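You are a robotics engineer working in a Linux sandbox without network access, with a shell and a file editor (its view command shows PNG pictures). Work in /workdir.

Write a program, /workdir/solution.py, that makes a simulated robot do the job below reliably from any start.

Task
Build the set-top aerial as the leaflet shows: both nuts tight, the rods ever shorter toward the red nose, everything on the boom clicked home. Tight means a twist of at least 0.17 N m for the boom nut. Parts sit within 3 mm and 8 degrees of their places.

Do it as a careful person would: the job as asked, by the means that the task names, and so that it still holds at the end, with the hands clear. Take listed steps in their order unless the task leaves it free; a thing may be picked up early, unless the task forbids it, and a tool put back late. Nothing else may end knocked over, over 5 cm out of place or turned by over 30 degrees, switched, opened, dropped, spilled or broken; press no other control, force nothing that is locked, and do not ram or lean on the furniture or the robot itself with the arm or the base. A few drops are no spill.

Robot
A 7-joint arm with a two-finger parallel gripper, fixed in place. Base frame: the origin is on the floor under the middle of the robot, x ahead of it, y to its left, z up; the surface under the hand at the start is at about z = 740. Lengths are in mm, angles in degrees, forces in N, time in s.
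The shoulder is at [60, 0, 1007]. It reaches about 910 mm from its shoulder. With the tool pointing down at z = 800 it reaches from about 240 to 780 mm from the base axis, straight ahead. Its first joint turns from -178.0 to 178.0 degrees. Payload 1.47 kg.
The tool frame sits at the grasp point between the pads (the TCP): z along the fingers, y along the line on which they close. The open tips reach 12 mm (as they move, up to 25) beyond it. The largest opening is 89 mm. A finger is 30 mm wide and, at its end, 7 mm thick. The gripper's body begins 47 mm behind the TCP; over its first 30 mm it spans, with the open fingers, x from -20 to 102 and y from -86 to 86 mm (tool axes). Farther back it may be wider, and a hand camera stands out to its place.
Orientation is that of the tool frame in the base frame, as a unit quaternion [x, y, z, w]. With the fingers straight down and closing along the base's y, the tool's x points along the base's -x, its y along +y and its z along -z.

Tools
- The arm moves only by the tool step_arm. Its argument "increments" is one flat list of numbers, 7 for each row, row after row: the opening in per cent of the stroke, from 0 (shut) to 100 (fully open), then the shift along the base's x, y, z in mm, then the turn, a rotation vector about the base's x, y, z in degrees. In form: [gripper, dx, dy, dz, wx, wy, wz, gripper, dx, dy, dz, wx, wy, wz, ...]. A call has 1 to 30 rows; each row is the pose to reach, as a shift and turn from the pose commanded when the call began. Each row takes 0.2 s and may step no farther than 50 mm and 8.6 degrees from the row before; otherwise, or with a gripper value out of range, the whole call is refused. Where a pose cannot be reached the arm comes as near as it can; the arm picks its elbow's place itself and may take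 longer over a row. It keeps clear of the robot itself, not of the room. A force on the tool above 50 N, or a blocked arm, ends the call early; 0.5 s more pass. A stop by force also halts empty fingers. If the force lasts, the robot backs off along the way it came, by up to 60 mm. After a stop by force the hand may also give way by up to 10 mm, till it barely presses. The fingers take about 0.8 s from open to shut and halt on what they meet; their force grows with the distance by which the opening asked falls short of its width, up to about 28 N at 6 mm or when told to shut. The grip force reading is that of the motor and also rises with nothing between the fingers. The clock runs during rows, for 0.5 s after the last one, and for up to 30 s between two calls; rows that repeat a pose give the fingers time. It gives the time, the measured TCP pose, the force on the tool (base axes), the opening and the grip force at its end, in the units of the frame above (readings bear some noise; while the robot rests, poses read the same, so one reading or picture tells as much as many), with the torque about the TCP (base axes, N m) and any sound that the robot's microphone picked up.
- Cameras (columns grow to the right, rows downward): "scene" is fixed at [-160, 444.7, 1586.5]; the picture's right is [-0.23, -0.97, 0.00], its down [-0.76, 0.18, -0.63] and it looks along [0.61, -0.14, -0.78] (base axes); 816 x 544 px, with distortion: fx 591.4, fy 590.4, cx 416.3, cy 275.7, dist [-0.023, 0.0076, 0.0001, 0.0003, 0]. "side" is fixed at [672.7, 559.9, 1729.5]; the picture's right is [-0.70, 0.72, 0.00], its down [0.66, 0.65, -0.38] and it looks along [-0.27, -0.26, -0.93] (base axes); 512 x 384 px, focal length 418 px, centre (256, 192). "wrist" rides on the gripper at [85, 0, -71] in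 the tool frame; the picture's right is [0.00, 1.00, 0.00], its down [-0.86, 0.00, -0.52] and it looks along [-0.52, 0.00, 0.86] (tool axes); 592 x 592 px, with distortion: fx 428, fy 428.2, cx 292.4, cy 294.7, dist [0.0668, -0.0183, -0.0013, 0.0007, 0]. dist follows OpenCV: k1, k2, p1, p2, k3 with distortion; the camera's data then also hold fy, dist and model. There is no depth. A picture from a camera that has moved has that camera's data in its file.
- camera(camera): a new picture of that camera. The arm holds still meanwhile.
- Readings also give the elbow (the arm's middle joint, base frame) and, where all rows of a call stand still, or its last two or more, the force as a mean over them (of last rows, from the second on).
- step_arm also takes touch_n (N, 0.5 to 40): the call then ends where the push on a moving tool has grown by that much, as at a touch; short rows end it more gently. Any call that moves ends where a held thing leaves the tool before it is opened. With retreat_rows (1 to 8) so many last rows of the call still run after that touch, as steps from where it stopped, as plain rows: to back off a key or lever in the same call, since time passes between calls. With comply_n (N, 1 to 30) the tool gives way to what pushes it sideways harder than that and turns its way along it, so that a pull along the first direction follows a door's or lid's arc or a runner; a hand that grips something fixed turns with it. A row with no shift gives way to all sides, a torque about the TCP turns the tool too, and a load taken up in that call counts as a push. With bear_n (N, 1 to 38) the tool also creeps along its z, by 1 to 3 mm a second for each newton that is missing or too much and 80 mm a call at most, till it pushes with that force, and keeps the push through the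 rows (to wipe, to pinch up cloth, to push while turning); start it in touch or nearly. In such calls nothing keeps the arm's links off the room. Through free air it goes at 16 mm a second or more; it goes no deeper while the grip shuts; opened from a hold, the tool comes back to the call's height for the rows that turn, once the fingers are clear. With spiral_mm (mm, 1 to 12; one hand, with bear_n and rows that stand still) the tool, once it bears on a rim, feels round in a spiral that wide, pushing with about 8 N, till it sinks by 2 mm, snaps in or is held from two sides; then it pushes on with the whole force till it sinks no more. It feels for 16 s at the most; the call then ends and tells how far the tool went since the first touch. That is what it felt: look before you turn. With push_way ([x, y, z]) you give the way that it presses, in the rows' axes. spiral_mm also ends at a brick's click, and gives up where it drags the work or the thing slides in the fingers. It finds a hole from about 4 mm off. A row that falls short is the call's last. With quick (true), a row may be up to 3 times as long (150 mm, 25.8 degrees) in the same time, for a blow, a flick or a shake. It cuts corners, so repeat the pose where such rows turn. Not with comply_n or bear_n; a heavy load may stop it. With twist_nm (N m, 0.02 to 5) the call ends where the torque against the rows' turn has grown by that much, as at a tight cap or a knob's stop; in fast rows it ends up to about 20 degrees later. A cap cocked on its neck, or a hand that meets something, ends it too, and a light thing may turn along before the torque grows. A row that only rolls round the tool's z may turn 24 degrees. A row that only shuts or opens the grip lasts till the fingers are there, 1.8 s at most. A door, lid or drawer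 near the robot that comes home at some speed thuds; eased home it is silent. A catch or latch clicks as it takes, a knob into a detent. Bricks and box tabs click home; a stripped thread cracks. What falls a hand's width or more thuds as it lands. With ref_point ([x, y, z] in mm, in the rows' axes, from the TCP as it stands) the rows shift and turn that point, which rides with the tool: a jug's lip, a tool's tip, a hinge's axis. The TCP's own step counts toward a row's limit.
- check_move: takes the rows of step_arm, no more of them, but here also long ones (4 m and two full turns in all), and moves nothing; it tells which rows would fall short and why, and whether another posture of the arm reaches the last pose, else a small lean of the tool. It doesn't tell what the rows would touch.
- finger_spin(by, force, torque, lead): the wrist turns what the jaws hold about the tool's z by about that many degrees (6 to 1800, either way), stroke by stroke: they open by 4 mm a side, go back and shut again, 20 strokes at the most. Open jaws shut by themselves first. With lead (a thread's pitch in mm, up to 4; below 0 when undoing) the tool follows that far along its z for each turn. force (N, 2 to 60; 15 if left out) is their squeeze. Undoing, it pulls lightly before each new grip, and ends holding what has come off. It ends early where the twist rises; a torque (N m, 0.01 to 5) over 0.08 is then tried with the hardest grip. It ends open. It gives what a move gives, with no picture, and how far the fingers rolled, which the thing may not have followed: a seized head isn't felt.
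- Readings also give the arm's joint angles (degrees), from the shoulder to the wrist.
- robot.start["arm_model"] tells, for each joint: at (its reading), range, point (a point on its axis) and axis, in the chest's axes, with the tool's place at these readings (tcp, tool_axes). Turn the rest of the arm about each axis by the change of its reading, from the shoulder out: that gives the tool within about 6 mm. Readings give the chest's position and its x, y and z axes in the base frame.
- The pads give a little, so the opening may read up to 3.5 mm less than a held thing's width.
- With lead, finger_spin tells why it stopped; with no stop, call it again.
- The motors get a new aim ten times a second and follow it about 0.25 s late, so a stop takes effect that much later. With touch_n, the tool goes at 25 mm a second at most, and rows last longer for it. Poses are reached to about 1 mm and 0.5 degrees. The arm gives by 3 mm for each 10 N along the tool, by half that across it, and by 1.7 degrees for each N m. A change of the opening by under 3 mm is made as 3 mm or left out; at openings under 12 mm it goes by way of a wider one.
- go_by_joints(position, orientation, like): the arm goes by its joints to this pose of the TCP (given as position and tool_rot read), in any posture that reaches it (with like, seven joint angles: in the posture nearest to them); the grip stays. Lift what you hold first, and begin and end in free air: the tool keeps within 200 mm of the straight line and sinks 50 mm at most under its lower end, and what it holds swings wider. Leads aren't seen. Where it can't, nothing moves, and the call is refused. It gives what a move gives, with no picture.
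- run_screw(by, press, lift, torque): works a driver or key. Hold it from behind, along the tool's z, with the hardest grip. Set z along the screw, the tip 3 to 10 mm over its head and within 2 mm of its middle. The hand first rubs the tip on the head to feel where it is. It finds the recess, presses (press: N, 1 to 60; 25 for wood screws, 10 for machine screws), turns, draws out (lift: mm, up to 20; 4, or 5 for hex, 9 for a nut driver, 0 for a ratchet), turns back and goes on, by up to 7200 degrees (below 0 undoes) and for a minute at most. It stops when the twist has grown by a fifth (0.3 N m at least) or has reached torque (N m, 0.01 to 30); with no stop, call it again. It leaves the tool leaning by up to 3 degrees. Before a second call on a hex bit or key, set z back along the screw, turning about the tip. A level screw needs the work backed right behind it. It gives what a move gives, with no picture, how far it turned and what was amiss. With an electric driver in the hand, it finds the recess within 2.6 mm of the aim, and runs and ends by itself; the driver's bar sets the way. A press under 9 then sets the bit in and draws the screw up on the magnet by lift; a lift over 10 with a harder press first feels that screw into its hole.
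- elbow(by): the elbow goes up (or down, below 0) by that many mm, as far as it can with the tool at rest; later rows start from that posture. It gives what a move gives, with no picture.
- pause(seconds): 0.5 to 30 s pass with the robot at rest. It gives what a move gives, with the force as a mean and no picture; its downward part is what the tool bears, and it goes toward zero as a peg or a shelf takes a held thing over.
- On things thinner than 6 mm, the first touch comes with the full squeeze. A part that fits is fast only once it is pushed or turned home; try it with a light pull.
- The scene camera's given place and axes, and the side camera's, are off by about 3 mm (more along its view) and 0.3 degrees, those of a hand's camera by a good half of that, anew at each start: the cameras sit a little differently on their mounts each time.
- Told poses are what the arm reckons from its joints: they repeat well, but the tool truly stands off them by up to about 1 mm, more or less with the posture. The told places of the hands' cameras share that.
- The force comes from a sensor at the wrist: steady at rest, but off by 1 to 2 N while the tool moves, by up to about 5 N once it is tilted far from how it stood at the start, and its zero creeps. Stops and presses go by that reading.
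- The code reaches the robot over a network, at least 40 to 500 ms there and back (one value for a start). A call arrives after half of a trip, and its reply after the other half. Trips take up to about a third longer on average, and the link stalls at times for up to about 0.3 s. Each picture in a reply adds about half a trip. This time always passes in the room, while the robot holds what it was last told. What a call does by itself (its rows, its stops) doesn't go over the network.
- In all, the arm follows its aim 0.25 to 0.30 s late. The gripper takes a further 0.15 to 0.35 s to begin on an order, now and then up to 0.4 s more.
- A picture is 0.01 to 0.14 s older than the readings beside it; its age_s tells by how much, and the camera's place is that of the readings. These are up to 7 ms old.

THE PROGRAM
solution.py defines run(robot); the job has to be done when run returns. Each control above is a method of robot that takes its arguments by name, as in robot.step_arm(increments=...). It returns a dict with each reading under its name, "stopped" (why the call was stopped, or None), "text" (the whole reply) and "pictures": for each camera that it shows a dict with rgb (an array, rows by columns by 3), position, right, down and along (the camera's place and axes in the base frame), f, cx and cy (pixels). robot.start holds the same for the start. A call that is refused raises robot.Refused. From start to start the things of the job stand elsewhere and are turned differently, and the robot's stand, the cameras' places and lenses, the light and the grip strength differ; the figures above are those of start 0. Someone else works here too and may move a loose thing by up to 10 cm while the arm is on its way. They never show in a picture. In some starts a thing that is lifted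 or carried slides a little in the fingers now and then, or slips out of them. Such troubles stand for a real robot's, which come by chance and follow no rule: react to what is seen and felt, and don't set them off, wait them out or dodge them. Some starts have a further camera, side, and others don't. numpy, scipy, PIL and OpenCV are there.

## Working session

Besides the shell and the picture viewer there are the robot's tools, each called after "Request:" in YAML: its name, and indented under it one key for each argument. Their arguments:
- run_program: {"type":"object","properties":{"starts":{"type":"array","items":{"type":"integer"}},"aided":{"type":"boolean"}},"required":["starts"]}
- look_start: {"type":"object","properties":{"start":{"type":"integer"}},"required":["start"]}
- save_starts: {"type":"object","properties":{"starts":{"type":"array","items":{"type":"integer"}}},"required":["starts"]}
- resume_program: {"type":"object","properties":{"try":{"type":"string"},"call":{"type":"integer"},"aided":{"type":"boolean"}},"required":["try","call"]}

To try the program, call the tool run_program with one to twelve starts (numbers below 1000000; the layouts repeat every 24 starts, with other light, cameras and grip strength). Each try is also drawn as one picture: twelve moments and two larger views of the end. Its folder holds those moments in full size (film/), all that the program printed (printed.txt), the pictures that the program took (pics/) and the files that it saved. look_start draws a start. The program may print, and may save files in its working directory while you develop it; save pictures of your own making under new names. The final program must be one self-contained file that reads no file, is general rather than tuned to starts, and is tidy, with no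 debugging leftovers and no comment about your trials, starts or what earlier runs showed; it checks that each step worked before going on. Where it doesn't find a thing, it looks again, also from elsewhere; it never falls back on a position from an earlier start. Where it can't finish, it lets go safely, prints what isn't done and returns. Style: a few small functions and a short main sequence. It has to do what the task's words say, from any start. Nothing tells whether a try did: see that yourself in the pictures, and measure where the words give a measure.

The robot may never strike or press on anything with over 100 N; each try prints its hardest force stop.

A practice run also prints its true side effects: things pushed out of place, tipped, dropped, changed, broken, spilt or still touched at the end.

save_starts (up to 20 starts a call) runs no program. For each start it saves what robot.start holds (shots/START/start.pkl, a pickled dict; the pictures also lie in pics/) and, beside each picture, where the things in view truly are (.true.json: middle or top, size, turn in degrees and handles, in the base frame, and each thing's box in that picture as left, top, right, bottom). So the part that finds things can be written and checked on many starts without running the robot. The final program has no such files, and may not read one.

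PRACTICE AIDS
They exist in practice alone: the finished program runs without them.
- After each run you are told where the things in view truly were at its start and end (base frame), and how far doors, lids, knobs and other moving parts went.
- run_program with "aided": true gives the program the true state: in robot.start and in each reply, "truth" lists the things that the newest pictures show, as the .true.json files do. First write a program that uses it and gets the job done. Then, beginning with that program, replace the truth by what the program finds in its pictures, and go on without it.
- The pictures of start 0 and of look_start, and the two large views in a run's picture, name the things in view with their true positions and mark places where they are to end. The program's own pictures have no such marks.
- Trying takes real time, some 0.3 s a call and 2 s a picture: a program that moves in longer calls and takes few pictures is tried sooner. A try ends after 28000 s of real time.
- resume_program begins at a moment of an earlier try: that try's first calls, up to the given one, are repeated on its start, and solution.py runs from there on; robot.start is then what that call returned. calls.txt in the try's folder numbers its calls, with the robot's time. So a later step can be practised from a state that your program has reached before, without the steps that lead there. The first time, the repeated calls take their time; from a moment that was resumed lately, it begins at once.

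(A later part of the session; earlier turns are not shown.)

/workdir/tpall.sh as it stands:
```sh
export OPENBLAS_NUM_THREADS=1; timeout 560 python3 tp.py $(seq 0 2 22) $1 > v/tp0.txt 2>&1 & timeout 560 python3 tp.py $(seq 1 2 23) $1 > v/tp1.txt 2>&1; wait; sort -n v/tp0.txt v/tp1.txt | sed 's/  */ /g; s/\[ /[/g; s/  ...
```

```bash
cd /workdir && ls runs | tail -30 && cat runs/056_start226/printed.txt && cat runs/056_start219/printed.txt; cat t29.py; cat pm.py
```

```text
054_start199
054_start200
054_start201
054_start202
054_start203
054_start204
055_start205
055_start206
055_start207
055_start208
055_start209
055_start210
055_start211
055_start212
055_start213
055_start214
055_start215
055_start216
056_start217
056_start218
056_start219
056_start220
056_start221
056_start222
056_start223
056_start224
056_start225
056_start226
056_start227
056_start228
The nut needs another try: it did not come away freely.
The rod 240 needs another try: the rod 240 is not where it should be.
The aerial is built.
The lid needs another try: something lies in the way.
The lid needs another try: the fingers missed it.
The rod 220 needs another try: the hand was stopped on its way.
The rod 220 has dropped out of the fingers.
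Stopped, since the rod 220 is nowhere to be seen. Not mounted: rod 220, rod 200, rod 180, rod 160, rod 140, rod 120.
import glob,json,sys
NOTE=HOOK=lambda *a:None
for f in sorted(glob.glob('/workdir/src/[a-y]_*.py')): exec(compile(open(f).read(),f,'exec'))
np.set_printoptions(suppress=True,precision=2)
from pm import picmap
m=picmap(glob.glob('/workdir/runs/'+sys.argv[1])[0])
for c in [c for c in sorted(m) if int(sys.argv[2])<=c<=int(sys.argv[3])]:
    j=json.load(open(m[c].replace('.png','.json'))); 
    C=np.eye(4); C[:3]=np.transpose([j['right'],j['down'],j['along'],j['position']])
    t=C@inv(CAMERA); print(c,t[:3,3],t[:3,2],round(heading(t[:3,0]),1))
import sys,glob,re
from PIL import Image, ImageDraw
import numpy as np
def picmap(run):
    calls=[int(l.split()[0]) for l in open(run+'/calls.txt') if l.strip().endswith('camera')]
    pics=[f for f in sorted(glob.glob(run+'/pics/*wrist.png'),key=lambda f:int(f.split('/')[-1].split('_')[0]))]
    pics=pics[1:]
    return dict(zip(calls[len(calls)-len(pics):],pics))
if __name__=='__main__':
    run=glob.glob(f'/workdir/runs/{sys.argv[1]}*')[0]; m=picmap(run); cs=[int(a) for a in sys.argv[2:]]
    size=592 if len(cs)<=3 else 480 if len(cs)<=6 else 380; cols=min(len(cs),3 if len(cs)<=6 else 4)
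    W=Image.new('RGB',(size*cols,size*((len(cs)+cols-1)//cols)))
    for i,c in enumerate(cs):
        c=min(m,key=lambda k:abs(k-c)); a=Image.open(m[c]).convert('RGB').resize((size,size),Image.LANCZOS)
        a=Image.fromarray((255*(np.array(a)/255.)**0.7).astype('uint8')); ImageDraw.Draw(a).text((3,3),str(c),fill=(255,255,0)); W.paste(a,(i%cols*size,i//cols*size))
    W.save('/workdir/v/p.png')
```

```bash
cd /workdir && ls runs/056_start226 && head -150 runs/056_start226/calls.txt | cut -c1-160 && cat t34.py
```

```text
calls.txt
film
film.png
pics
printed.txt
solution.py
1 2.6 s go_by_joints
2 3.6 s step_arm
3 3.6 s camera
4 7.5 s step_arm
5 7.6 s camera
6 11.7 s step_arm
7 11.8 s camera
8 15.2 s step_arm
9 15.3 s camera
10 20.1 s step_arm
11 24.8 s step_arm
12 26.0 s elbow
13 26.8 s step_arm
14 26.9 s camera
15 29.6 s step_arm
16 29.7 s camera
17 34.5 s step_arm
18 39.9 s step_arm
19 40.0 s camera
20 41.9 s step_arm
21 42.0 s camera
22 46.7 s step_arm
23 51.4 s step_arm
24 51.4 s camera
25 85.1 s step_arm
26 89.4 s step_arm
27 91.6 s step_arm
28 92.8 s step_arm
29 104.0 s step_arm
30 108.8 s step_arm
31 110.5 s step_arm
32 111.6 s elbow
33 112.4 s step_arm
34 112.5 s camera
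35 117.2 s step_arm
36 121.8 s step_arm
37 121.9 s camera
38 126.7 s step_arm
39 126.8 s camera
40 131.5 s step_arm
41 131.6 s camera
42 136.3 s step_arm
43 140.9 s step_arm
44 141.0 s camera
45 145.8 s step_arm
46 145.9 s camera
47 149.6 s step_arm
48 149.7 s camera
49 154.4 s step_arm
50 159.1 s step_arm
51 160.1 s elbow
52 160.9 s step_arm
53 161.0 s camera
54 165.9 s step_arm
55 166.0 s camera
56 176.3 s step_arm
57 177.2 s elbow
58 178.1 s step_arm
59 178.1 s camera
60 179.7 s step_arm
61 181.3 s step_arm
62 183.2 s step_arm
63 184.0 s step_arm
64 185.7 s step_arm
65 187.3 s step_arm
66 189.1 s step_arm
67 190.1 s elbow
68 190.9 s step_arm
69 191.0 s camera
70 193.5 s step_arm
71 195.0 s step_arm
72 196.1 s step_arm
73 209.1 s step_arm
74 210.2 s step_arm
75 211.8 s step_arm
76 213.3 s step_arm
77 213.4 s camera
78 215.7 s step_arm
79 217.2 s step_arm
80 218.1 s step_arm
81 218.1 s camera
82 219.7 s step_arm
83 221.3 s step_arm
84 223.2 s step_arm
85 224.0 s step_arm
86 225.7 s step_arm
87 226.7 s step_arm
88 228.4 s step_arm
89 231.1 s step_arm
90 231.2 s camera
91 232.9 s step_arm
92 234.2 s step_arm
93 238.9 s step_arm
94 240.6 s step_arm
95 242.2 s step_arm
96 243.7 s step_arm
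97 243.8 s camera
98 250.6 s step_arm
99 254.5 s step_arm
100 255.5 s step_arm
101 255.6 s camera
102 257.2 s step_arm
103 258.8 s step_arm
104 260.7 s step_arm
105 261.5 s step_arm
106 263.1 s step_arm
107 264.0 s step_arm
108 265.8 s step_arm
109 267.1 s elbow
110 268.0 s step_arm
111 268.1 s camera
112 269.8 s step_arm
113 273.1 s step_arm
114 274.7 s step_arm
115 276.2 s step_arm
116 276.3 s camera
117 278.1 s step_arm
118 280.7 s step_arm
119 282.6 s step_arm
120 282.6 s camera
121 284.2 s step_arm
122 285.8 s step_arm
123 287.4 s step_arm
124 288.3 s step_arm
125 289.9 s step_arm
126 291.6 s step_arm
127 295.3 s step_arm
128 295.4 s camera
129 297.1 s step_arm
130 297.9 s step_arm
131 299.7 s step_arm
132 304.4 s step_arm
133 308.3 s step_arm
134 309.1 s step_arm
135 310.1 s step_arm
136 311.2 s step_arm
137 312.0 s step_arm
138 314.0 s step_arm
139 314.8 s step_arm
140 374.4 s finger_spin
141 375.8 s step_arm
142 436.9 s finger_spin
143 438.3 s step_arm
144 462.4 s finger_spin
145 463.9 s step_arm
146 464.0 s camera
147 470.0 s step_arm
148 471.1 s step_arm
149 471.1 s camera
150 472.8 s step_arm
import re,glob,sys,collections
c=collections.Counter(); n=0
for f in sorted(sum([glob.glob('runs/'+r+'*/log.txt') for r in sys.argv[1:]],[])):
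    n+=1
    for l in open(f):
        m=re.search(r'\] rearrange (\w+).* > (\d+) .*\[\s*(\S+)\s+(\S+)\s+\S+\]$',l.strip())
        if m:
            v=float(m[4]); c[m[1],'v<-130' if v<-130 else 'v<-112' if v<-112 else 'v<-100' if v<-100 else 'ok']+=1
print(n,sorted(c.items()))
```

```bash
cd /workdir && cat src/g_world.py
```

```text
# ---------------------------------------------------------------- what is known of the scene

ROUGH = (8, 8, 8, 15, 15, 20)
ON_FLOOR = (4, 4, 0.05, 0.01, 0.01, 6)
ON_SEAT = (2, 2, 3, 1, 3, 3)
FINE = (3, 2, 1.5, 1.5)
CLOSE = (12, 8, 5, 3, 2.5, 2, 2)
GOOD_FIT, TIPPED, LEANING = 0.25, 0.85, 0.7
LOW_CARRY = 44


class Part:
    def __init__(self, name):
        self.name, self.shape, self.has_bar = name, SHAPES[name], name in (*RODS, "reflector")
        self.pose, self.flat, self.mounted = None, False, name == "foot"
        self.doubted = self.cluttered = False

    @property
    def place(self):
        return carry(self.pose, self.shape.core)

    @property
    def cloud(self):
        return carry(self.pose, self.shape.cloud)

    def covers(self, point, margin):
        return self.shape.distances(carry(inv(self.pose), [point])).min() < margin

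    def hides(self, points, eye, grow):
        back = inv(self.pose)
        return self.shape.hides(carry(back, points), carry(back, eye), grow)


class Scene:
    """The parts and the board, measured with the hand camera."""

    def __init__(self, arm):
        self.arm, self.board, self.tone, self.in_hand = arm, None, None, None
        self.mounting, self.fixtures, self.failed_grasps = np.eye(4), np.zeros((0, 3)), []
        self.parts = [Part(name) for name in ("foot", "boom", "reflector", *RODS, "box", "lid",
                                              "nut", "nut", "pillar", "pillar")]
        self.foot = self.parts[0]

    def named(self, name):
        return [part for part in self.parts if part.name == name]

    def known(self, but=()):
        return [part for part in self.parts if part.pose is not None and part not in (*but, self.in_hand)]

    def seats(self, step):
        """The poses that a step's part may have when mounted."""
        yaws = range(0, 360, {"boom": 360, "pillar": 15, "nut": 15}.get(step.name, 180))
        return [self.foot.pose @ shift(step.seat) @ turn(Z, yaw) for yaw in yaws]

    def is_seated(self, step, pose):
        """Whether a part at this pose is on its seat, or at least in its guide."""
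        return any(norm((pose - seat)[:2, 3]) < 4 and -4 < (pose - seat)[2, 3] < step.entry + 2
                   and norm(turn_between(seat, pose)) < 12 for seat in self.seats(step))

    def to_do(self):
        return [step for step in STEPS
                if not any(part.mounted and self.is_seated(step, part.pose) for part in self.named(step.name))]

    def near(self, point, but):
        """The known parts that might hide something at a point."""
        return [part for part in self.known(but) if part.covers(point, 70)]

    def hidden(self, part, pose, tool):
        """Whether other parts hide most of a part at this pose from the camera of a tool."""
        points, eye = carry(pose, part.shape.cloud[::3]), (tool @ CAMERA)[:3, 3]
        points = points[np.linalg.norm(points - tool[:3, 3], axis=1) < 130]
        hides = np.zeros(len(points), bool)
        for other in self.near(carry(pose, part.shape.core), [part]):
            hides |= other.hides(points, eye, 1)
        return hides.mean() > 0.6

    def clutter(self, view, point):
        """The area, in square mm, that unknown things take up on the board round a point."""
        area = self.board.area(-6, 2).reshape(-1, 3)
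        area = area[np.linalg.norm((area - point)[:, :2], axis=1) < 42]
        for part in self.known():
            area = area[~part.hides(area, view.eye, 4)]
        amounts = [colour_at([view], colour, area) for colour in ("metal", "black", "red", "orange", "blue")]
        return 4 * int((np.nan_to_num(amounts).max(0) > 0.6).sum()) if len(area) else 0

    def candidates(self, name, views, last):
        """Roughly fitted poses of a part that the views or its last poses suggest, the best first."""
        shape, tried = SHAPES[name], []
        for guess in guesses(name, views, self.board, self.known()) + last:
            place = carry(guess, shape.core)
            screens = [part for part in self.near(place, [self.foot]) if part.mounted]
            tried.append(fit(shape, guess, closest(views, place, 3, screens), ROUGH, (10, 6, 4, 2.5), screens))
        tried.sort(key=lambda pair: -pair[1] * (LEANING if self.laid_flat(name, pair[0]) is None else 1))
        return [pose for pose, _ in tried]

    def identify(self, part, last, candidates, views):
        """Gives a part the best fitting of its last poses, its seats and some candidates; or no pose."""
        shape = part.shape
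        steps = [step for step in STEPS if step.name == part.name
                 and any(other.name == step.base and other.mounted for other in self.known())
                 and not any(other.name == step.name and self.is_seated(step, other.pose) for other in self.known())]
        seats = [shift(Z * 3) @ self.seats(step)[0] for step in steps]
        seats = [fit(shape, seat, closest(views, seat[:3, 3], 5), ON_SEAT, (8, 5), self.near(seat[:3, 3], ()))[0]
                 for seat in seats]
        free = [pose for pose in last + candidates
                if not any(other.covers(carry(pose, shape.core), 2) for other in self.known([self.foot]))]
        fits = [result for result in (self.measure(part, pose, views) for pose in seats + free[:7])
                if self.can_lie(shape, result[0]) or any(alike(result[0], pose, 3, 8) for pose in last)
                or any(self.is_seated(step, result[0]) for step in steps)]
        pose, score, flat = max(fits, key=lambda result: result[1], default=(None, 0, False))
        part.pose, part.flat = (pose if score > GOOD_FIT else None), flat
        NOTE("detect", part.name, round(score, 2), flat, WHERE(self, part))

    def detect(self, parts, views):
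        """Looks for parts anywhere in the views; those that aren't found are left without a pose."""
        last = {part: [] if part.pose is None else [part.pose] for part in parts}
        for part in parts:
            part.pose, part.doubted = None, False
        for name, alikes in itertools.groupby(sorted(parts, key=self.parts.index), lambda part: part.name):
            alikes = list(alikes)
            candidates = self.candidates(name, views, [pose for part in alikes for pose in last[part]])
            for part in alikes:
                self.identify(part, last[part], candidates, views)

    def can_lie(self, shape, pose):
        """Whether a part at this pose rests on something, and is not inside it; a pin may be in a hole."""
        points = carry(pose, shape.cloud[np.abs(shape.cloud[:, :2]).max(1) > 2.5])
        heights = points[:, 2] - self.board.floor(points, 8)
        gap = min([np.where(self.board.past_table(points), np.abs(heights), heights).min(),
                   *(part.shape.distances(carry(inv(part.pose), points)).min() for part in self.known())])
        return -3.7 < gap < BATTEN + 3 and self.board.before_leaflet(points.mean(0)[None]) > -8

    def is_propped(self, part, pose):
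        """Whether a part at this pose touches another, or a batten."""
        points = np.concatenate([self.fixtures, *(other.cloud for other in self.known([part]))])
        return part.shape.distances(carry(inv(pose), points[points[:, 2] > self.board.top + 2])).min(initial=9) < 3

    def floors(self, name):
        return self.board.top + np.array([0, -BOARD_THICKNESS, *[BATTEN] * (name == "boom")])

    def laid_flat(self, name, pose):
        """The pose laid flat on a floor, if it nearly lies so; else None."""
        flat, corners = settled(SHAPES[name], pose, self.floors(name)), SHAPES[name].corners
        return flat if np.abs(carry(flat, corners) - carry(pose, corners))[:, 2].max() < 4.5 else None

    def flat_guesses(self, name, pose):
        """How a part that seems to have this pose may lie flat."""
        if name == "boom":
            return [settled(SHAPES[name], guess, [floor]) for floor in self.floors(name) for guess in boom_rolls(pose)]
        return [flat for flat in [self.laid_flat(name, pose)] if flat is not None]

    def measure(self, part, guess, views):
        """Fits a part in several views; gives its pose, the score and whether it lies flat."""
        shape, place, is_boom = part.shape, carry(guess, part.shape.core), part.name == "boom"
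        others = self.near(place, [part])
        views = closest(views, place, 5, others)

        def best(starts, slack):
            fits = [fit(shape, start, views, slack, (6, 4, *FINE)[not is_boom:], others) for start in starts]
            return max(((pose, score * (0.5 + holes_seen(pose, views) if is_boom and is_upright(pose) else 1))
                        for pose, score in fits), key=lambda result: result[1], default=(None, 0))

        pose, score = best(boom_rolls(guess) if is_boom else [guess], ROUGH)
        score *= LEANING / 2 if is_boom and not self.is_propped(part, pose) else LEANING
        flat, flat_score = best(self.flat_guesses(part.name, pose), ON_FLOOR)
        if flat_score > score:
            return flat, flat_score * (1 if is_upright(flat) else TIPPED), True
        grounded = dropped(shape, pose, self.floors(part.name))
        return (grounded if abs(grounded[2, 3] - pose[2, 3]) < 3.5 else pose), score, False

    def calibrate(self, views, reaches):
        """Finds how the camera sits on the hand, by making all views agree on the parts."""
        parts = self.known()
        slack = np.concatenate([(3, 3, 3, 0.3, 0.3, 0.3), *[ON_FLOOR if part.flat else ROUGH for part in parts],
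                                *[(0.3, 0.3, 0.3, 0.08, 0.08, 0.08)] * len(views)])
        state, first = np.zeros(len(slack)), 6 + 6 * len(parts)
        state[:6] = *self.mounting[:3, 3], *turn_between(np.eye(4), self.mounting)
        for view in views:
            view.pose = view.told @ self.mounting
        for reach in reaches:
            normal, pull = np.diag(slack ** -2.0), -state / slack ** 2
            for (i, part), (j, view) in itertools.product(enumerate(parts), enumerate(views)):
                if match := match_edges(view, part.shape, part.pose, reach, self.near(part.place, [part])):
                    points, normals, offsets, sure, _ = match
                    eye = -pixel_slopes(view, points, normals, view.eye)
                    slopes = np.c_[eye[:, :3] @ view.pose[:3, :3], eye[:, 3:] @ view.pose[:3, :3],
                                   pixel_slopes(view, points, normals, part.place), eye]
                    index = np.r_[0:6, 6 + 6 * i:12 + 6 * i, first + 6 * j:first + 6 * j + 6]
                    weighted = slopes.T * sure / (1 + (offsets / (reach / 2)) ** 2) ** 2 / 2
                    normal[np.ix_(index, index)] += weighted @ slopes
                    pull[index] += weighted @ offsets
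            step = np.linalg.solve(normal, pull)
            state += step
            self.mounting = shift(state[:3]) @ turn(state[3:6])
            for part, move in zip(parts, step[6:first].reshape(-1, 6)):
                part.pose = nudge(part.pose, move, part.place)
            for view, stray in zip(views, state[first:].reshape(-1, 6)):
                view.pose = nudge(view.told @ self.mounting, stray, view.told[:3, 3])

    def calibrate_on_foot(self, views):
        """A first calibration, so that the heights seen can be trusted: the foot rests on the board."""
        foot = self.foot
        for guess in foot_guesses("foot", views, self.board, ()):
            foot.pose, foot.flat = fit(foot.shape, guess, views, ON_FLOOR, (12, 8, 6))[0], True
            self.calibrate(views, (10, 8, 6, 4, *FINE))
            NOTE("he", self.mounting[:3, 3].round(2), turn_between(np.eye(4), self.mounting).round(2))

    @property
    def ceiling(self):
        """The height above which the hand can go anywhere."""
        tops = [carry(part.pose, part.shape.corners)[:, 2].max() for part in self.known()]
        return max(tops + [self.board.top + STUD_TOP]) + 15

    def relief(self, points):
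        """The height that a carried point keeps: low over the board, and in gentle slopes over taller things."""
        low = self.board.top + LOW_CARRY
        tall = np.concatenate([carry(part.pose, part.shape.sparse) for part in self.known()]) + Z * 14
        tall = tall[tall[:, 2] > low]
        slopes = tall[:, 2] - 1.2 * np.maximum(cdist(points[:, :2], tall[:, :2]) - 25, 0)
        return np.maximum(slopes.max(1, initial=low), self.board.leaflet(points))

    def look(self):
        view = self.arm.picture()
        view.pose = view.told @ self.mounting
        self.tone = view.balance(self.tone)
        return view

    def look_at(self, point, distance, bearings, most=3):
        views, self.arm.opening = [], 100
        for pose in lookouts(self.arm, point, distance, bearings)[:most]:
            self.arm.travel(pose, self.ceiling + 20)
            views.append(self.look())
        return views

    def sweep(self, distance, bearings):
        """Views of the whole board and what is round it."""
        return [view for k, x in enumerate((-0.78, 0, 0.78)) for view in self.look_at(
            carry(self.board.pose, (x * self.board.half[0], 0, self.board.top)), distance, bearings[::(-1) ** k])]

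    def strayed(self, views, but):
        """Measures anew the loose parts that the views show; gives those that have left their places."""
        for part in self.known(but):
            if not part.mounted and sum(view.shows(part.place[None], 25)[0] for view in views) > 1:
                pose, score, flat = self.measure(part, part.pose, views)
                if score < 1.5 * GOOD_FIT:
                    NOTE("strayed", part.name, round(score, 2))
                    yield part
                else:
                    part.pose, part.flat = pose, flat

    def foot_shifted(self, views):
        """Whether the views show the foot's place without the foot in it."""
        foot = self.foot
        if foot.pose is None:
            return False
        views = [view for view in views if view.shows(carry(foot.pose, foot.shape.corners)).mean() > 0.4]
        return len(views) > 1 and fit(foot.shape, foot.pose, views, ON_FLOOR, FINE, self.known([foot]))[1] < GOOD_FIT

    def search(self, parts):
        """Looks for parts round their last places, and then everywhere from new sides."""
        places = [part.place for part in parts if part.pose is not None]
        views = [view for place in distinct([(0, place) for place in places], 60)
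                 for view in self.look_at(place, 330, (-50, -310, -180, -100, -260))]
        if self.foot_shifted(views):
            self.find_aerial()
        parts = [*parts, *self.strayed(views, parts)]
        for distance, bearings in ((400, (-45, -315)), (340, (-110, -250)), (460, (-25, -180, -335)), (0, ())):
            if views:
                self.detect(parts, views)
            if not (parts := [part for part in parts if part.pose is None]) or not bearings:
                return
            views += self.sweep(distance, bearings)

    def find_aerial(self):
        """Looks for the foot where it has been shifted to; what is mounted goes with it."""
        foot = self.foot
        views = self.look_at(foot.place, 400, (-50, -310, -180, -100, -260))
        tried = [foot.pose, *foot_guesses("foot", views, self.board, ())]
        pose, score = max((fit(foot.shape, guess, views, (15, 15, *ON_FLOOR[2:]), (24, 16, *CLOSE)) for guess in tried),
                          key=lambda result: result[1])
        NOTE("aerial", round(score, 2), (pose - foot.pose)[:3, 3].round(1))
        if score > GOOD_FIT:
            self.move(foot, pose @ turn(Z, 180 * (pose[:3, 0] @ foot.pose[:3, 0] < 0)))
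        for part in self.parts:
            part.doubted &= not part.mounted

    def move(self, part, pose):
        """Notes a part's new pose; the rest of the aerial goes with a mounted part."""
        change = pose @ inv(part.pose)
        for other in self.known():
            if other is part or (part.mounted and other.mounted):
                other.pose = change @ other.pose

    def sight(self, part, view, slack):
        """Fits a part, with what is mounted on it, to one close view; it has to show near its place."""
        shape, group = part.shape, [part]
        for other in self.known([part]):
            if part.mounted and other.mounted and other.pose[2, 3] > part.pose[2, 3]:
                shape = shape.joined(other.shape, carry(inv(part.pose), other.pose[:3, 3]))
                group.append(other)
        others = self.near(part.place, group) + [other for other in self.parts if other is self.in_hand]
        pose, score = fit(shape, part.pose, [view], slack, CLOSE, others)
        NOTE("sight", part.name, round(score, 2), (carry(pose, part.shape.core) - part.place).round(2), turn_between(part.pose, pose).round(2))
        if score < GOOD_FIT or norm(carry(pose, part.shape.core) - part.place) > 6:
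            part.doubted = True
            raise Setback(f"the {part.name} is not where it should be")
        return pose

    def refresh(self, part, view):
        self.move(part, self.sight(part, view, ON_FLOOR if part.flat else (3, 3, 0.7, 2, 2, 3)))

    def inspect(self, part, point):
        """Measures a part before it is taken at a point; anything unknown there first calls for a look round."""
        view = self.look()
        self.refresh(part, view)
        NOTE("clutter", self.clutter(view, point))
        if not part.cluttered and self.clutter(view, point) > 120:
            part.cluttered = True
            raise Setback("something lies in the way")

    def measure_hold(self, hold, view):
        """Where the held part is in the tool's frame; it may have slid in the fingers."""
        tool, shape = view.tool, self.in_hand.shape
        firm, slid = (fit(shape, tool @ hold, [view], slack, reaches, axes=tool) for slack, reaches in (
            ((1.5, 1, 0.3, 0.1, 0.3, 0.1), CLOSE), ((6, 1, 6, 0.3, 12, 0.3), (24, 16, *CLOSE))))
        apart = np.abs(carry(firm[0], shape.corners) - carry(slid[0], shape.corners)).max()
        pose, score = slid if apart > 2.5 and slid[1] > firm[1] + 0.1 else firm
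        NOTE("hold", self.in_hand.name, "slid" if pose is slid[0] else "firm", *((round(r[1], 2), (inv(tool) @ r[0] - hold)[:3, 3].round(2), turn_between(hold, inv(tool) @ r[0]).round(1)) for r in (firm, slid)))
        if score < GOOD_FIT:
            raise Setback("it does not sit in the fingers as it should")
        self.in_hand.pose = pose
        return inv(tool) @ pose

    def find_board(self, height):
        """Finds the board from the first picture and a look round from a height above it."""
        arm, shoulder, start = self.arm, self.arm.kinematics.shoulder, self.arm.robot.start
        views, place = [View(start["pictures"]["wrist"], Shape(finger_solids(start["finger_gap"])))], arm.pose[:3, 3]
        self.tone = views[0].board_tone()
        if self.tone is not None:
            views[0].balance(self.tone)
            with contextlib.suppress(Setback):
                place = Board(views, TABLE).pose[:3, 3]
        out = (place - shoulder) * (1, 1, 0)
        place = at_level(shoulder + unit(out) * np.clip(norm(out), 350, 520), TABLE + height)
        poses = [shift(place) @ down(arm.bearing(place) + bearing) for bearing in (-60, -180, -300)]
        with contextlib.suppress(Setback):
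            arm.call("go_by_joints", position=place.tolist(), like=arm.kinematics.solve(poses[0]).tolist(),
                     orientation=Rotation.from_matrix(poses[0][:3, :3]).as_quat().tolist())
        for pose in poses:
            arm.travel(pose, TABLE + 200)
            views.append(arm.picture())
        tones = [tone for view in views if (tone := view.board_tone()) is not None]
        if not tones:
            raise Setback("the board is not in sight")
        self.tone = np.median(tones, 0)
        for view in views:
            view.balance(self.tone)
        self.board = Board(views, TABLE + BOARD_THICKNESS)
        return views

    def feel_board(self, views):
        """Touches a spot where the views show the bare board, to learn its height."""
        arm, patch = self.arm, np.concatenate([radius * np.array(circle(X, Y, 16)) for radius in (8, 20, 32, 44)])
        spots = sorted(Room(self, None).spots, key=lambda spot: -min(agreed(views, "board", spot + patch).min(), 0.6))
        for spot in spots[:3]:
            pose, arm.opening = shift(spot + Z * tip_reach(20)) @ down(arm.bearing(spot) - 180), opening(20)
            above = arm.raised(pose, self.ceiling)
            arm.travel(above, self.ceiling)
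            if not arm.move(shift(Z * 12) @ pose, pace=5, touch_n=4):
                arm.move(shift(Z * -12) @ pose, pace=2, touch_n=3)
            rise = arm.pose[2, 3] - pose[2, 3]
            NOTE("board", rise)
            arm.follow(above)
            if abs(rise) < 4:
                self.board.top += rise
                for part in self.known():
                    part.pose = shift(Z * rise) @ part.pose
                return

    def survey(self, height):
        """Finds the board and the parts, and calibrates the camera on them."""
        views = self.find_board(height)
        for _ in range(2):
            middle = self.board.pose[:3, 3]
            views += self.sweep(380, (-305, -55))
            self.board = Board(views, self.board.top)
            if norm(self.board.pose[:3, 3] - middle) < 50:
                break
        self.fixtures = self.board.fixtures()
        self.calibrate_on_foot(views)
        self.detect(self.parts, views)
        self.feel_board(views)
        self.calibrate(views, (4, 3, 2, *FINE[1:]))
        self.detect([part for part in self.parts if not part.flat], views)
        self.search([part for part in self.parts if part.pose is None or not (part.flat and is_upright(part.pose))])
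        if self.foot.pose is None:
            raise Setback("the foot is nowhere to be seen")
        self.foot.pose = self.foot.pose @ turn(Z, 180 * (self.foot.pose[:3, 0] @ self.board.pose[:3, 0] < 0))
```

```bash
cd /workdir && export OPENBLAS_NUM_THREADS=1 && python3 t29.py 056_start226 50 300 && sed -n 150,260p runs/056_start226/calls.txt | awk '{printf "%s:%s:%s  ", $1,$2,substr($4,1,6)} END {print ""}'
```

```text
53 [330.43 165.89 965.57] [ 0. -0. -1.] -86.5
55 [387.46 309.1  965.76] [ 0.  0. -1.] 43.2
59 [280.24 521.31 835.32] [ 0. -0. -1.] 70.6
69 [356.92 512.71 903.21] [-0.  0. -1.] 60.0
77 [355.98 511.83 849.89] [ 0.    0.02 -1.  ] 60.2
81 [253.57 469.23 834.64] [ 0. -0. -1.] 66.7
90 [513.85 356.08 901.24] [ 0.  0. -1.] 29.9
97 [513.93 356.77 848.59] [ 0.  0. -1.] 29.9
101 [329.69 330.46 823.95] [ 0. -0. -1.] 134.9
111 [435.29 436.23 882.29] [-0.   -0.01 -1.  ] 135.3
116 [435.21 435.27 869.35] [-0.   -0.01 -1.  ] 135.2
120 [618.59 358.01 817.48] [-0.  0. -1.] 174.8
128 [357.27 513.65 883.72] [-0.  0. -1.] -165.1
146 [356.26 513.33 886.87] [ 0. -0. -1.] 2.6
149 [534.68 271.21 808.1 ] [ 0.34  0.62 -0.71] 61.0
175 [471.8  329.99 966.7 ] [ 0.  0. -1.] 161.5
178 [540.99 218.45 966.34] [-0. -0. -1.] -98.9
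180 [625.57 348.21 966.9 ] [ 0.   -0.01 -1.  ] 31.2
182 [ 314.67  435.83 1025.72] [ 0. -0. -1.] 178.7
185 [ 455.55  314.14 1025.39] [-0. -0. -1.] -81.3
189 [ 466.67  470.98 1049.26] [ 0.17  0.2  -0.96] 49.4
193 [553.25 303.01 817.6 ] [-0. -0. -1.] -107.3
205 [529.75 372.45 884.63] [ 0.  0. -1.] 170.4
224 [529.64 372.04 887.24] [-0. -0. -1.] 7.9
227 [324.24 249.01 810.3 ] [ 0.07  0.15 -0.99] -24.8
241 [261.55 334.08 974.44] [ 0.01 -0.   -1.  ] 179.4
244 [361.11 248.19 974.6 ] [ 0. -0. -1.] -80.6
246 [403.13 397.56 974.3 ] [-0. -0. -1.] 49.3
249 [369.55 311.19 815.28] [-0.36  0.35 -0.86] -43.8
265 [346.67 331.95 829.87] [-0.   -0.01 -1.  ] 135.4
275 [335.14 533.59 882.94] [ 0.   -0.01 -1.  ] 140.8
288 [334.92 532.63 885.07] [ 0.01  0.01 -1.  ] 140.4
291 [427.93 294.63 819.88] [ 0.   -0.01 -1.  ] -1.5
300 [335.17 533.27 895.2 ] [ 0. -0. -1.] 50.8
150:472.8:step_a  151:474.5:step_a  152:476.3:step_a  153:477.2:step_a  154:478.9:step_a  155:480.3:step_a  156:482.2:step_a  157:484.7:step_a  158:488.6:step_a  159:490.1:step_a  160:491.7:step_a  161:493.2:step_a  162:504.9:step_a  163:509.5:step_a  164:512.1:step_a  165:513.1:step_a  166:514.6:step_a  167:515.4:step_a  168:517.1:step_a  169:518.0:step_a  170:518.8:step_a  171:519.7:step_a  172:521.3:step_a  173:526.1:step_a  174:529.9:step_a  175:530.0:camera  176:534.8:step_a  177:539.4:step_a  178:539.5:camera  179:544.2:step_a  180:544.3:camera  181:549.1:step_a  182:549.2:camera  183:553.9:step_a  184:558.5:step_a  185:558.6:camera  186:563.3:step_a  187:564.7:elbow  188:565.7:step_a  189:565.8:camera  190:572.3:step_a  191:573.7:step_a  192:574.8:step_a  193:574.9:camera  194:576.4:step_a  195:578.1:step_a  196:580.0:step_a  197:580.8:step_a  198:582.5:step_a  199:583.7:step_a  200:588.5:step_a  201:592.9:step_a  202:594.1:elbow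  203:595.0:step_a  204:596.3:step_a  205:596.4:camera  206:598.1:step_a  207:599.0:step_a  208:600.3:step_a  209:601.9:step_a  210:606.5:step_a  211:610.4:step_a  212:611.2:step_a  213:612.2:step_a  214:613.3:step_a  215:614.1:step_a  216:615.5:step_a  217:616.4:step_a  218:677.3:finger  219:678.6:step_a  220:738.2:finger  221:739.6:step_a  222:763.1:finger  223:764.5:step_a  224:764.6:camera  225:768.4:step_a  226:769.5:step_a  227:769.6:camera  228:771.1:step_a  229:772.8:step_a  230:774.4:step_a  231:775.2:step_a  232:776.9:step_a  233:777.7:step_a  234:780.4:step_a  235:782.6:step_a  236:784.0:step_a  237:785.6:step_a  238:787.1:step_a  239:788.7:step_a  240:793.3:step_a  241:793.4:camera  242:798.1:step_a  243:802.7:step_a  244:802.8:camera  245:807.5:step_a  246:807.6:camera  247:816.0:step_a  248:817.1:step_a  249:817.1:camera  250:818.8:step_a  251:820.4:step_a  252:822.2:step_a  253:823.1:step_a  254:824.7:step_a  255:825.6:step_a  256:830.3:step_a  257:832.5:step_a  258:834.0:step_a  259:835.7:step_a  260:837.1:step_a  
```

```bash
cd /workdir && export OPENBLAS_NUM_THREADS=1 && python3 pm.py 056_start226 146 149 175 178 180 193
```

```text
(no output)
```

View /workdir/v/p.png

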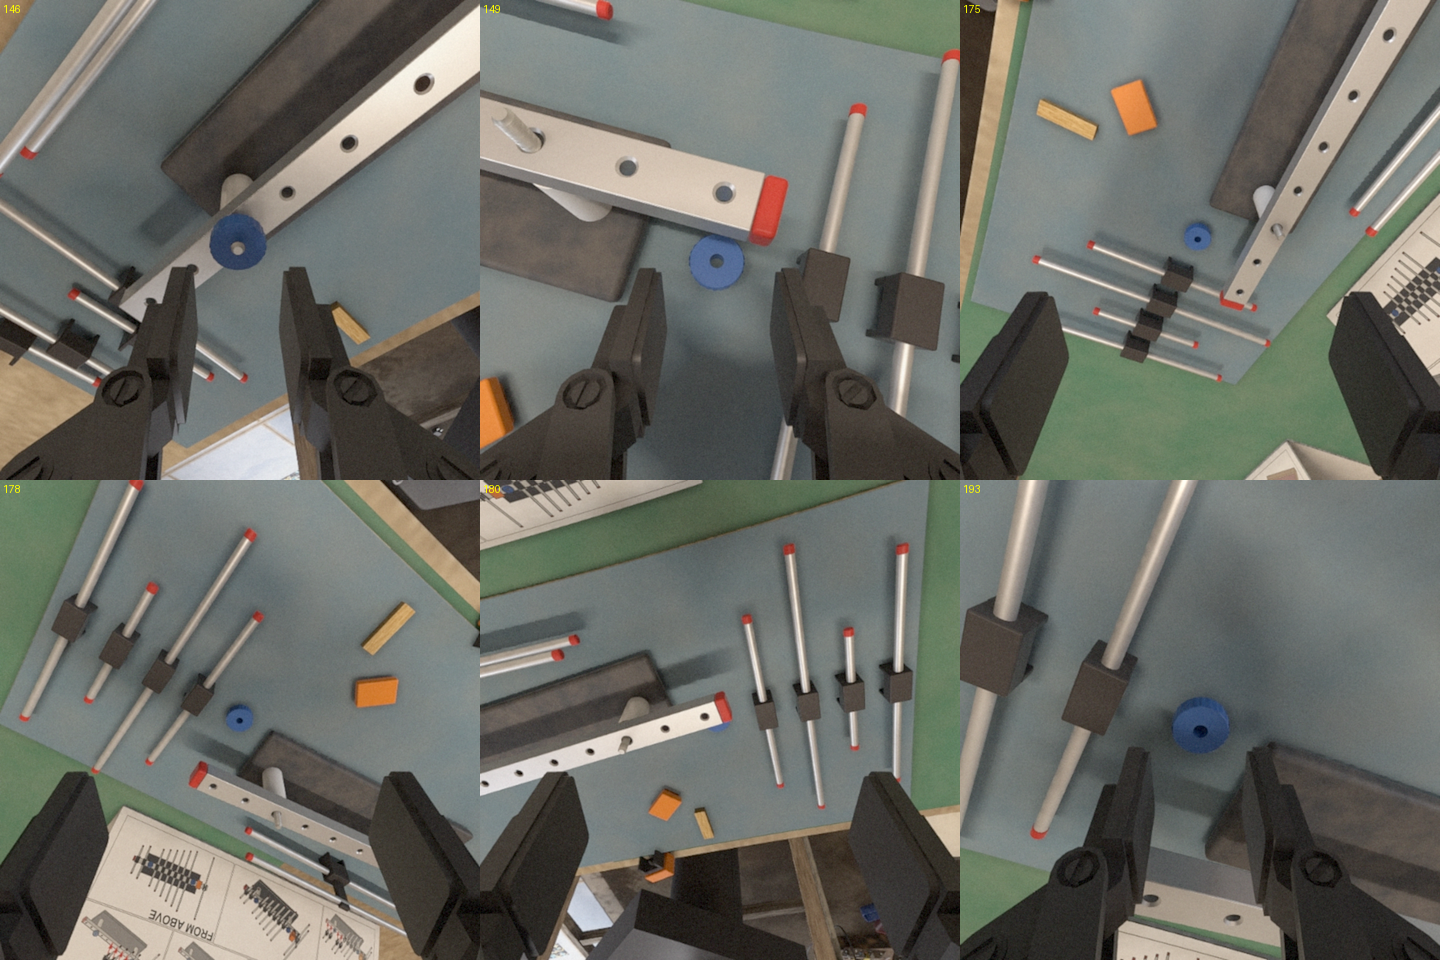

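```bash
cd /workdir && export OPENBLAS_NUM_THREADS=1 && time ./tpall.sh > v/tp_base.txt; cat v/tp_base.txt
```

```text
bash: ./tpall.sh: Permission denied

real	0m0.001s
user	0m0.001s
sys	0m0.000s
```

```bash
cd /workdir && cat src/d_arm.py && cat dev.py && cat lg.sh
```

```text
# ---------------------------------------------------------------- the arm

JOINT_ROOM = np.array([[5, 5, 5, 42, 60, 105, 20], [5, 5, 5, 8, 60, 25, 20]])


def pose_of(reading):
    pose = shift(reading["position"])
    pose[:3, :3] = Rotation.from_quat(reading["tool_rot"]).as_matrix()
    return pose


def opening(gap):
    """A gap between the fingers in per cent of their stroke."""
    return float(np.clip(gap / 0.889, 0, 100))


def down(yaw):
    """The tool pointing straight down, its camera on the side opposite to this heading."""
    return turn(Z, yaw) @ np.diag([-1.0, 1, -1, 1])


class Kinematics:
    """Tells the joint angles for a pose of the tool, with the elbow upright."""

    def __init__(self, start):
        model, chest = start["arm_model"], shift(start["chest position"])
        chest[:3, :3] = np.transpose(start["chest axes"])
        self.zero, self.limits = np.array(model["at"]), np.array(model["range"])
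        self.points, self.axes = carry(chest, model["point"]), unit(np.array(model["axis"]) @ chest[:3, :3].T)
        self.tool = shift(model["tcp"])
        self.tool[:3, :3] = Rotation.from_matrix(np.transpose(model["tool_axes"])).as_matrix()
        self.tool, self.shoulder = chest @ self.tool, self.points[1]

    def forward(self, joints):
        """The tool's pose, and its motion per degree of each joint."""
        pose, points, axes = np.eye(4), [], []
        for point, axis, degrees in zip(self.points, self.axes, joints - self.zero):
            points.append(carry(pose, point))
            axes.append(pose[:3, :3] @ axis)
            step = turn(axis, degrees)
            step[:3, 3] = point - step[:3, :3] @ point
            pose = pose @ step
        pose = pose @ self.tool
        return pose, np.c_[np.radians(np.cross(axes, pose[:3, 3] - points)), axes].T

    def solve(self, pose):
        """Joint angles with room to spare on all sides, or None."""
        bearing = heading(pose[:3, 3] - 200 * pose[:3, 2] - self.shoulder)
        joints = np.array([bearing, 20, 0, 100, 0, 80, 0.0])
        joints[6] = heading(self.forward(joints)[0][:3, :3].T @ pose[:3, 0])
        free, weight = [0, 1, 3, 4, 5, 6], np.array([1, 1, 1, 4, 4, 4])
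        for _ in range(25):
            reached, slopes = self.forward(joints)
            error = np.r_[pose[:3, 3] - reached[:3, 3], turn_between(reached, pose)] * weight
            if norm(error) < 0.5:
                joints[6] = wrap(joints[6])
                inside = (joints > self.limits[:, 0] + JOINT_ROOM[0]) & (joints < self.limits[:, 1] - JOINT_ROOM[1])
                return joints if inside.all() else None
            slopes = slopes[:, free] * weight[:, None]
            step = np.linalg.solve(slopes.T @ slopes + 0.02 * np.eye(6), slopes.T @ error)
            joints[free] += step * min(1, 25 / np.abs(step).max())
        return None


def between(start, end, pace):
    """Poses along the straight way from one pose to another, at most `pace` mm and 8 degrees apart."""
    step = np.r_[end[:3, 3] - start[:3, 3], turn_between(start, end)]
    count = int(np.ceil(max(norm(step[:3]) / pace, norm(step[3:]) / 8) - 0.001))
    return [nudge(start, step * (k + 1) / count, start[:3, 3]) for k in range(count)]


class Arm:
    """Moves the tool through poses and keeps the latest readings."""

    def __init__(self, robot):
        self.robot, self.kinematics = robot, Kinematics(robot.start)
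        self.reading, self.aim, self.opening = robot.start, pose_of(robot.start), 100
        self.load, self.clips = np.zeros((0, 3)), 0

    @property
    def pose(self):
        return pose_of(self.reading)

    @property
    def gap(self):
        return self.reading["finger_gap"]

    @property
    def force(self):
        return np.array(self.reading.get("mean force", self.reading["force"]))

    def call(self, control, **arguments):
        """Runs a control that ends wherever it ends, and counts the clips heard to snap in or pop out."""
        try:
            self.reading = getattr(self.robot, control)(**arguments)
        except self.robot.Refused as refusal:
            raise Setback(f"{control} was refused") from refusal
        self.aim = self.pose
        heard = str(self.reading.get("heard", ""))
        self.clips += heard.count("snap") + heard.count("click") - heard.count("pop")
        return self.reading

    def increments(self, poses):
        steps = [[self.opening, *(pose[:3, 3] - self.aim[:3, 3]), *turn_between(self.aim, pose)] for pose in poses]
        return np.round(steps, 3).ravel().tolist()

    def rows(self, poses, **options):
        """Runs one row for each pose; tells why that was stopped, if it was."""
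        self.call("step_arm", increments=self.increments(poses), **options)
        if "out of reach" in self.reading["text"]:
            return None if alike(self.pose, poses[-1], 3, 2) else "out of reach"
        stopped = self.reading["stopped"]
        if not stopped and "bear_n" not in options:
            self.aim = poses[-1]
        if stopped and "robot's body" in stopped:
            self.shy_off()
        return stopped

    def shy_off(self):
        """Swings the arm back from the robot's own mast, and keeps its first joint from there from now on."""
        first = self.reading["joint angles"][0]
        side = int(first > self.kinematics.zero[0])
        self.kinematics.limits[0, side] = first
        swung = nudge(self.aim, np.r_[0, 0, 8, 0, 0, -3 if side else 3], self.kinematics.shoulder)
        self.call("step_arm", increments=self.increments(between(self.aim, swung, 10)), touch_n=6)

    def move(self, *stations, pace=45, **options):
        """Goes in straight lines through the stations; tells why that was stopped, if it was."""
        poses = [pose for a, b in zip((self.aim, *stations), stations) for pose in between(a, b, pace)]
        for first in range(0, len(poses), 20):
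            if stopped := self.rows(poses[first:first + 20], **options):
                return stopped
        return None

    def fingers(self, gap):
        """Opens or shuts the fingers where the tool stands."""
        self.opening = opening(gap)
        self.rows([self.aim] * 3)

    def bearing(self, point):
        return heading(point - self.kinematics.shoulder)

    def reaches(self, pose):
        return self.kinematics.solve(pose) is not None

    def raised(self, pose, height):
        """The pose lifted, if need be, till the hand and its load are above a height: a number, or a relief."""
        body = carry(pose, np.r_[hand_shape(20).sparse, hand_shape(89).corners, self.load])
        return shift(Z * ((height(body) if callable(height) else height) - body[:, 2]).max(initial=0)) @ pose

    def follow(self, *stations, **options):
        """Goes to each station in turn, where nothing should be in the way; a free tool makes up for a miss."""
        for station in stations:
            stopped = self.move(station, **options)
            if not stopped and not alike(self.pose, station, 2.2, 1.2) and norm(self.force) < 7:
                NOTE("resync", (self.pose - station)[:3, 3].round(1), turn_between(station, self.pose).round(1), self.force)
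                self.rows([self.aim])
                NOTE("resync still", (self.pose - station)[:3, 3].round(1))
                self.aim = self.pose
                stopped = self.move(station, **options)
            if stopped or norm(self.pose[:3, 3] - station[:3, 3]) > 5:
                raise Setback("the hand was stopped on its way")

    def overhead(self, pose, height):
        """A reachable pose over this one, above a height, with its joint angles; or None."""
        above = self.raised(pose, height)
        inward = shift(-8 * unit((pose[:3, 3] - self.kinematics.shoulder) * (1, 1, 0)))
        for _ in range(6):
            if (joints := self.kinematics.solve(above)) is not None:
                return above, joints
            above = inward @ above
        return None

    def waypoints(self, above, joints, height):
        """Poses on the way to another, turned as the joints would turn; a load keeps low and to the straight line."""
        start, loaded = np.array(self.reading["joint angles"]), len(self.load) > 0
        middle = self.load.mean(0) if loaded else 0 * X
        first, last = carry(self.aim, middle), carry(above, middle)
        first[2] = last[2] = min(first[2], last[2])
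        turning = np.abs(joints - start).max()
        count = int(max(turning / 7, norm(last - first) / 30) if loaded else turning / 25) + 1
        for share in np.arange(1, count) / count:
            pose = self.kinematics.forward(start + (joints - start) * share)[0]
            straight = shift(first + (last - first) * share - carry(pose, middle)) @ pose
            yield ((loaded and self.overhead(straight, height))
                   or self.overhead(pose, height) or [self.raised(pose, height)])[0]

    def travel(self, target, height):
        """Goes to a pose by a way that stays above a height and within the joints' ranges."""
        if not (goal := self.overhead(target, height)):
            raise Setback("a pose is out of reach")
        self.follow((self.overhead(self.aim, height) or [self.raised(self.aim, height)])[0])
        above, end = goal
        if self.move(*self.waypoints(above, end, height), above):
            raise Setback("the hand was stopped on its way")
        if abs(self.reading["joint angles"][4] - end[4]) > 12:
            with contextlib.suppress(Setback):
                self.call("elbow", by=60)
        self.follow(target)

    def picture(self):
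        return View(self.robot.camera(camera="wrist")["pictures"]["wrist"], Shape(finger_solids(self.gap)))


import glob,os,sys,time,json
for _f in sorted(glob.glob('/workdir/src/[a-y]_*.py')): exec(compile(open(_f).read(),_f,'exec'))
_log=open('log.txt','w')
def log(*a):
    print(*a,file=_log,flush=True)
def say(arm,tag):
    r=arm.reading
    t=[l for l in r['text'].split('\n') if not l.startswith(('chest','elbow','joint','tool_rot','position','clock','force:','wrist_t','finger_'))]
    log(tag,r['position'],'F',r['force'],'T',r['wrist_torque'],'gap',r['finger_gap'],r['finger_force'],' | '.join(t),[k for k in r if k not in ('stopped','text','clock','position','tool_rot','force','wrist_torque','finger_gap','finger_force','joint angles','elbow','chest position','chest axes','pictures','truth')])
import pickle
_B=[None]; _T=time.time()
def NOTE(*a):
    b=_B[0]
    log(f"[{b.arm.reading['clock'] if b else 0:.0f}|{_N[0]}]",*a)
_N=[0]; VERB=[0]
def _count(robot):
    class R:
        start=robot.start; Refused=robot.Refused
        def __getattr__(s,k):
            f=getattr(robot,k)
            def g(**kw):
                _N[0]+=1; r=f(**kw)
                if r.get('heard') or VERB[0]: log(f"  <{_N[0]} {k}>",r.get('heard',''),r.get('position'),r.get('mean force',r.get('force')),r.get('wrist_torque'),r.get('finger_gap'),r.get('stopped') or '')
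                return r
            return g
    return R()
def WHERE(S,p):
    if p.pose is None: return 'NONE'
    q=carry(inv(S.board.pose),p.place); return f"u{q[0]:.0f} v{q[1]:.0f} z{q[2]-S.board.top:.0f} tilt{angle(p.pose[:3,2],Z):.0f}"
def HOOK(b):
    _B[0]=b; S=b.scene
    if S.board is None: return
    log('he',S.mounting[:3,3].round(2),turn_between(np.eye(4),S.mounting).round(2),'top',S.board.top,S.board.half,len(S.fixtures))
    pickle.dump(dict(parts=[(p.name,p.pose,p.flat) for p in S.parts],board=S.board.__dict__,fixtures=S.fixtures,mounting=S.mounting,tone=S.tone),open('scene.pkl','wb'))
_detect=Scene.detect
def _det(S,parts,views):
    state=[(p.name,p.pose,p.flat,p.mounted) for p in S.parts]; _detect(S,parts,views)
    if len(parts)<6 and len(views)<7:
        pickle.dump(dict(parts=state,sought=[S.parts.index(p) for p in parts],calls=[getattr(v,'call',0) for v in views]),open(f'det{_N[0]}.pkl','wb'))
Scene.detect=_det
_pic=Arm.picture
def _picture(a):
    v=_pic(a); v.call=_N[0]; return v
Arm.picture=_picture
_run=run
def run(robot):
    try: _run(_count(robot))
    except Exception:
        import traceback; log(traceback.format_exc())
    log('real',time.time()-_T)
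#!/bin/bash
# lg.sh RUN [pattern]
for d in /workdir/runs/$1*; do echo "== $d"; sed 's/array//g; s/np.float64//g; s/; the commanded pose.*one//; s/; the commanded pose.*got//; s/the force on the tool changed by as much as was asked/touch/; s/stopped in row/row/; s/  */ /g; s/\[ /[/g' $d/log.txt | grep -E "${2:-.}" | cut -c1-${3:-200}; done
```

```bash
cd /workdir && export OPENBLAS_NUM_THREADS=1 && time bash tpall.sh > v/tp_base.txt; cat v/tp_base.txt
```

```text
0 12s BOOM | box 90>8 L15>67 @[-53 -81] | 240 L30>30 @[-2 -81] | 180* 90>15 L20>55 @[233 -81]
1 22s BOOM | nut L15>15 @[-50 -81] | box 100>0 L30>70 @[-50 -105] | 240 L30>30 @[-2 -81] | reflector* L10>10 @[-206 -105] | 180 L30>30 @[226 -45] | 160* 90>15 L20>55 @[-306 -107]
2 21s reflector* L10>10 @[166 -81] | BOOM | 240 L30>30 @[-2 -81] | reflector:c8 | 220:c8 | 200:c8 | 180 L30>30 @[202 -69] | 160:c15 | 140:c8
3 23s BOOM | box 90>90 L0>0 @[-75 -81] | lid L0>0 @[58 -81] | box 90>0 L30>60 @[-50 -81] | 240 L30>30 @[-2 -81] | 220* 175>102 L20>53 @[245 -129] | 220* 90>8 L30>52 @[285 -103] | 180 L30>30 @[226 -45] | 160* 90>8 L30>52 @[-304 -105]
4 23s BOOM | nut L15>15 @[-50 -81] | box 101>101 L0>0 @[-74 -105] | box 90>0 L30>60 @[-50 -105] | 240 L30>30 @[-2 -81] | reflector* L10>10 @[-206 -105] | 180 L30>30 @[226 -45]
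5 20s BOOM | box 90>90 L0>0 @[-75 -81] | box 90>0 L30>60 @[-50 -81] | reflector* L10>10 @[-50 -81] | 240* 90>90 L15>15 @[-11 -66] | 240* 90>15 L20>55 @[171 -57] | 180 L30>30 @[226 -45] | 160* 71>0 L20>51 @[-302 -105]
6 11s BOOM | 240 L30>30 @[-2 -81] | 180* 90>8 L33>54 @[202 -103]
7 8s BOOM | box 77>0 L15>62 @[-50 -105] | 240* 90>15 L20>55 @[32 -109] | 180 L15>15 @[226 -45]
8 26s nut L0>0 @[178 -33] | BOOM | boom:c2 | box 90>8 L15>67 @[-77 -71] | 240 L30>30 @[-2 -81] | 180 L15>15 @[226 -45] | 160* 114>114 L45>45 @[-302 -89] | 160* 90>15 L20>55 @[194 -67]
9 15s nut L0>0 @[166 -57] | BOOM | box 90>0 L30>60 @[-50 -81] | 240 L30>30 @[-2 -81] | 180 L15>15 @[226 -45] | 160:c8
10 20s nut L0>0 @[166 -57] | BOOM | box 100>100 L0>0 @[-14 -105] | box 90>0 L30>60 @[10 -105] | 240 L30>30 @[-2 -81] | 180 L15>15 @[226 -45] | 160* 90>15 L20>55 @[-318 -119] | 140 90>90 L0>0 @[-263 -48] | 140* 90>15 L20>55 @[-258 -35]
11 13s box 90>0 L30>60 @[-290 -141] | BOOM | 240 L30>30 @[-2 -81] | 180 L30>30 @[226 -45] | 160* 90>15 L20>55 @[-307 -105]
12 23s BOOM | nut L15>15 @[166 -57] | 240 L30>30 @[-302 -105] | 220 115>115 L25>25 @[284 -97] | 220* 90>8 L30>52 @[296 -104] | 200* 90>8 L30>52 @[287 -107] | 180 L15>15 @[226 -45] | 160* 90>15 L41>52 @[-302 -110]
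13 14s BOOM | box 90>90 L0>0 @[-63 -105] | box 90>0 L30>60 @[-50 -105] | 240 L30>30 @[-2 -81] | 180 L15>15 @[226 -45]
14 15s BOOM | boom:c2 | box 90>0 L45>45 @[-50 -81] | 240 L30>30 @[-2 -81] | 220* 90>8 L30>52 @[204 -106] | 180* 90>15 L20>55 @[218 -47]
15 16s BOOM | 240 L30>30 @[-2 -81] | 200* 90>90 L0>0 @[58 -99] | 200* 90>15 L20>55 @[288 -109] | 180 L15>15 @[214 -45] | 160* 90>15 L20>55 @[-302 58] | 140* 90>15 L20>55 @[-270 -59]
16 13s BOOM | 240 L15>15 @[-2 -81] | 220* 90>15 L20>55 @[298 -110] | 180 L30>30 @[226 -45]
17 20s BOOM | boom:c2 | nut L15>15 @[70 -81] | box 90>8 L0>82 @[-329 -131] | 240 L30>30 @[-2 -81] | reflector* L10>10 @[-206 -105] | 180 L30>30 @[226 -45]
18 18s BOOM | box 109>109 L0>0 @[35 -105] | box 90>0 L30>60 @[58 -105] | 240 L30>30 @[-290 -105] | 200 90>90 L0>0 @[-290 -123] | 200* 90>8 L33>54 @[-327 -131] | 180 L15>15 @[226 -45]
19 27s nut L0>0 @[166 -57] | BOOM | nut L15>15 @[166 -57] | 240 L30>30 @[-2 -81] | reflector* L10>10 @[-206 -105] | 220* 90>15 L41>52 @[262 -124] | 180 L30>30 @[226 -45] | 160* 90>15 L20>55 @[-306 -107]
20 14s nut L0>0 @[166 -57] | BOOM | box 102>0 L30>72 @[-74 -69] | 240 L30>30 @[-2 -81] | 180 L15>15 @[226 -45]
21 17s BOOM | nut L45>45 @[166 -57] | 240 L30>30 @[-2 -81] | 180 L30>30 @[226 -45] | 160* 90>15 L20>55 @[-307 -105]
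22 17s BOOM | box 101>101 L0>0 @[-74 -93] | box 90>0 L30>60 @[-50 -93] | 240 L15>15 @[-2 -81] | 180* 90>15 L20>55 @[209 -45] | 160 90>90 L0>0 @[-320 -105] | 160* 90>15 L20>55 @[-307 -105]
23 11s BOOM | 240 L15>15 @[-2 -81] | 180 L30>30 @[226 -45]
real	3m35.016s
user	7m0.182s
sys	0m0.209s
```

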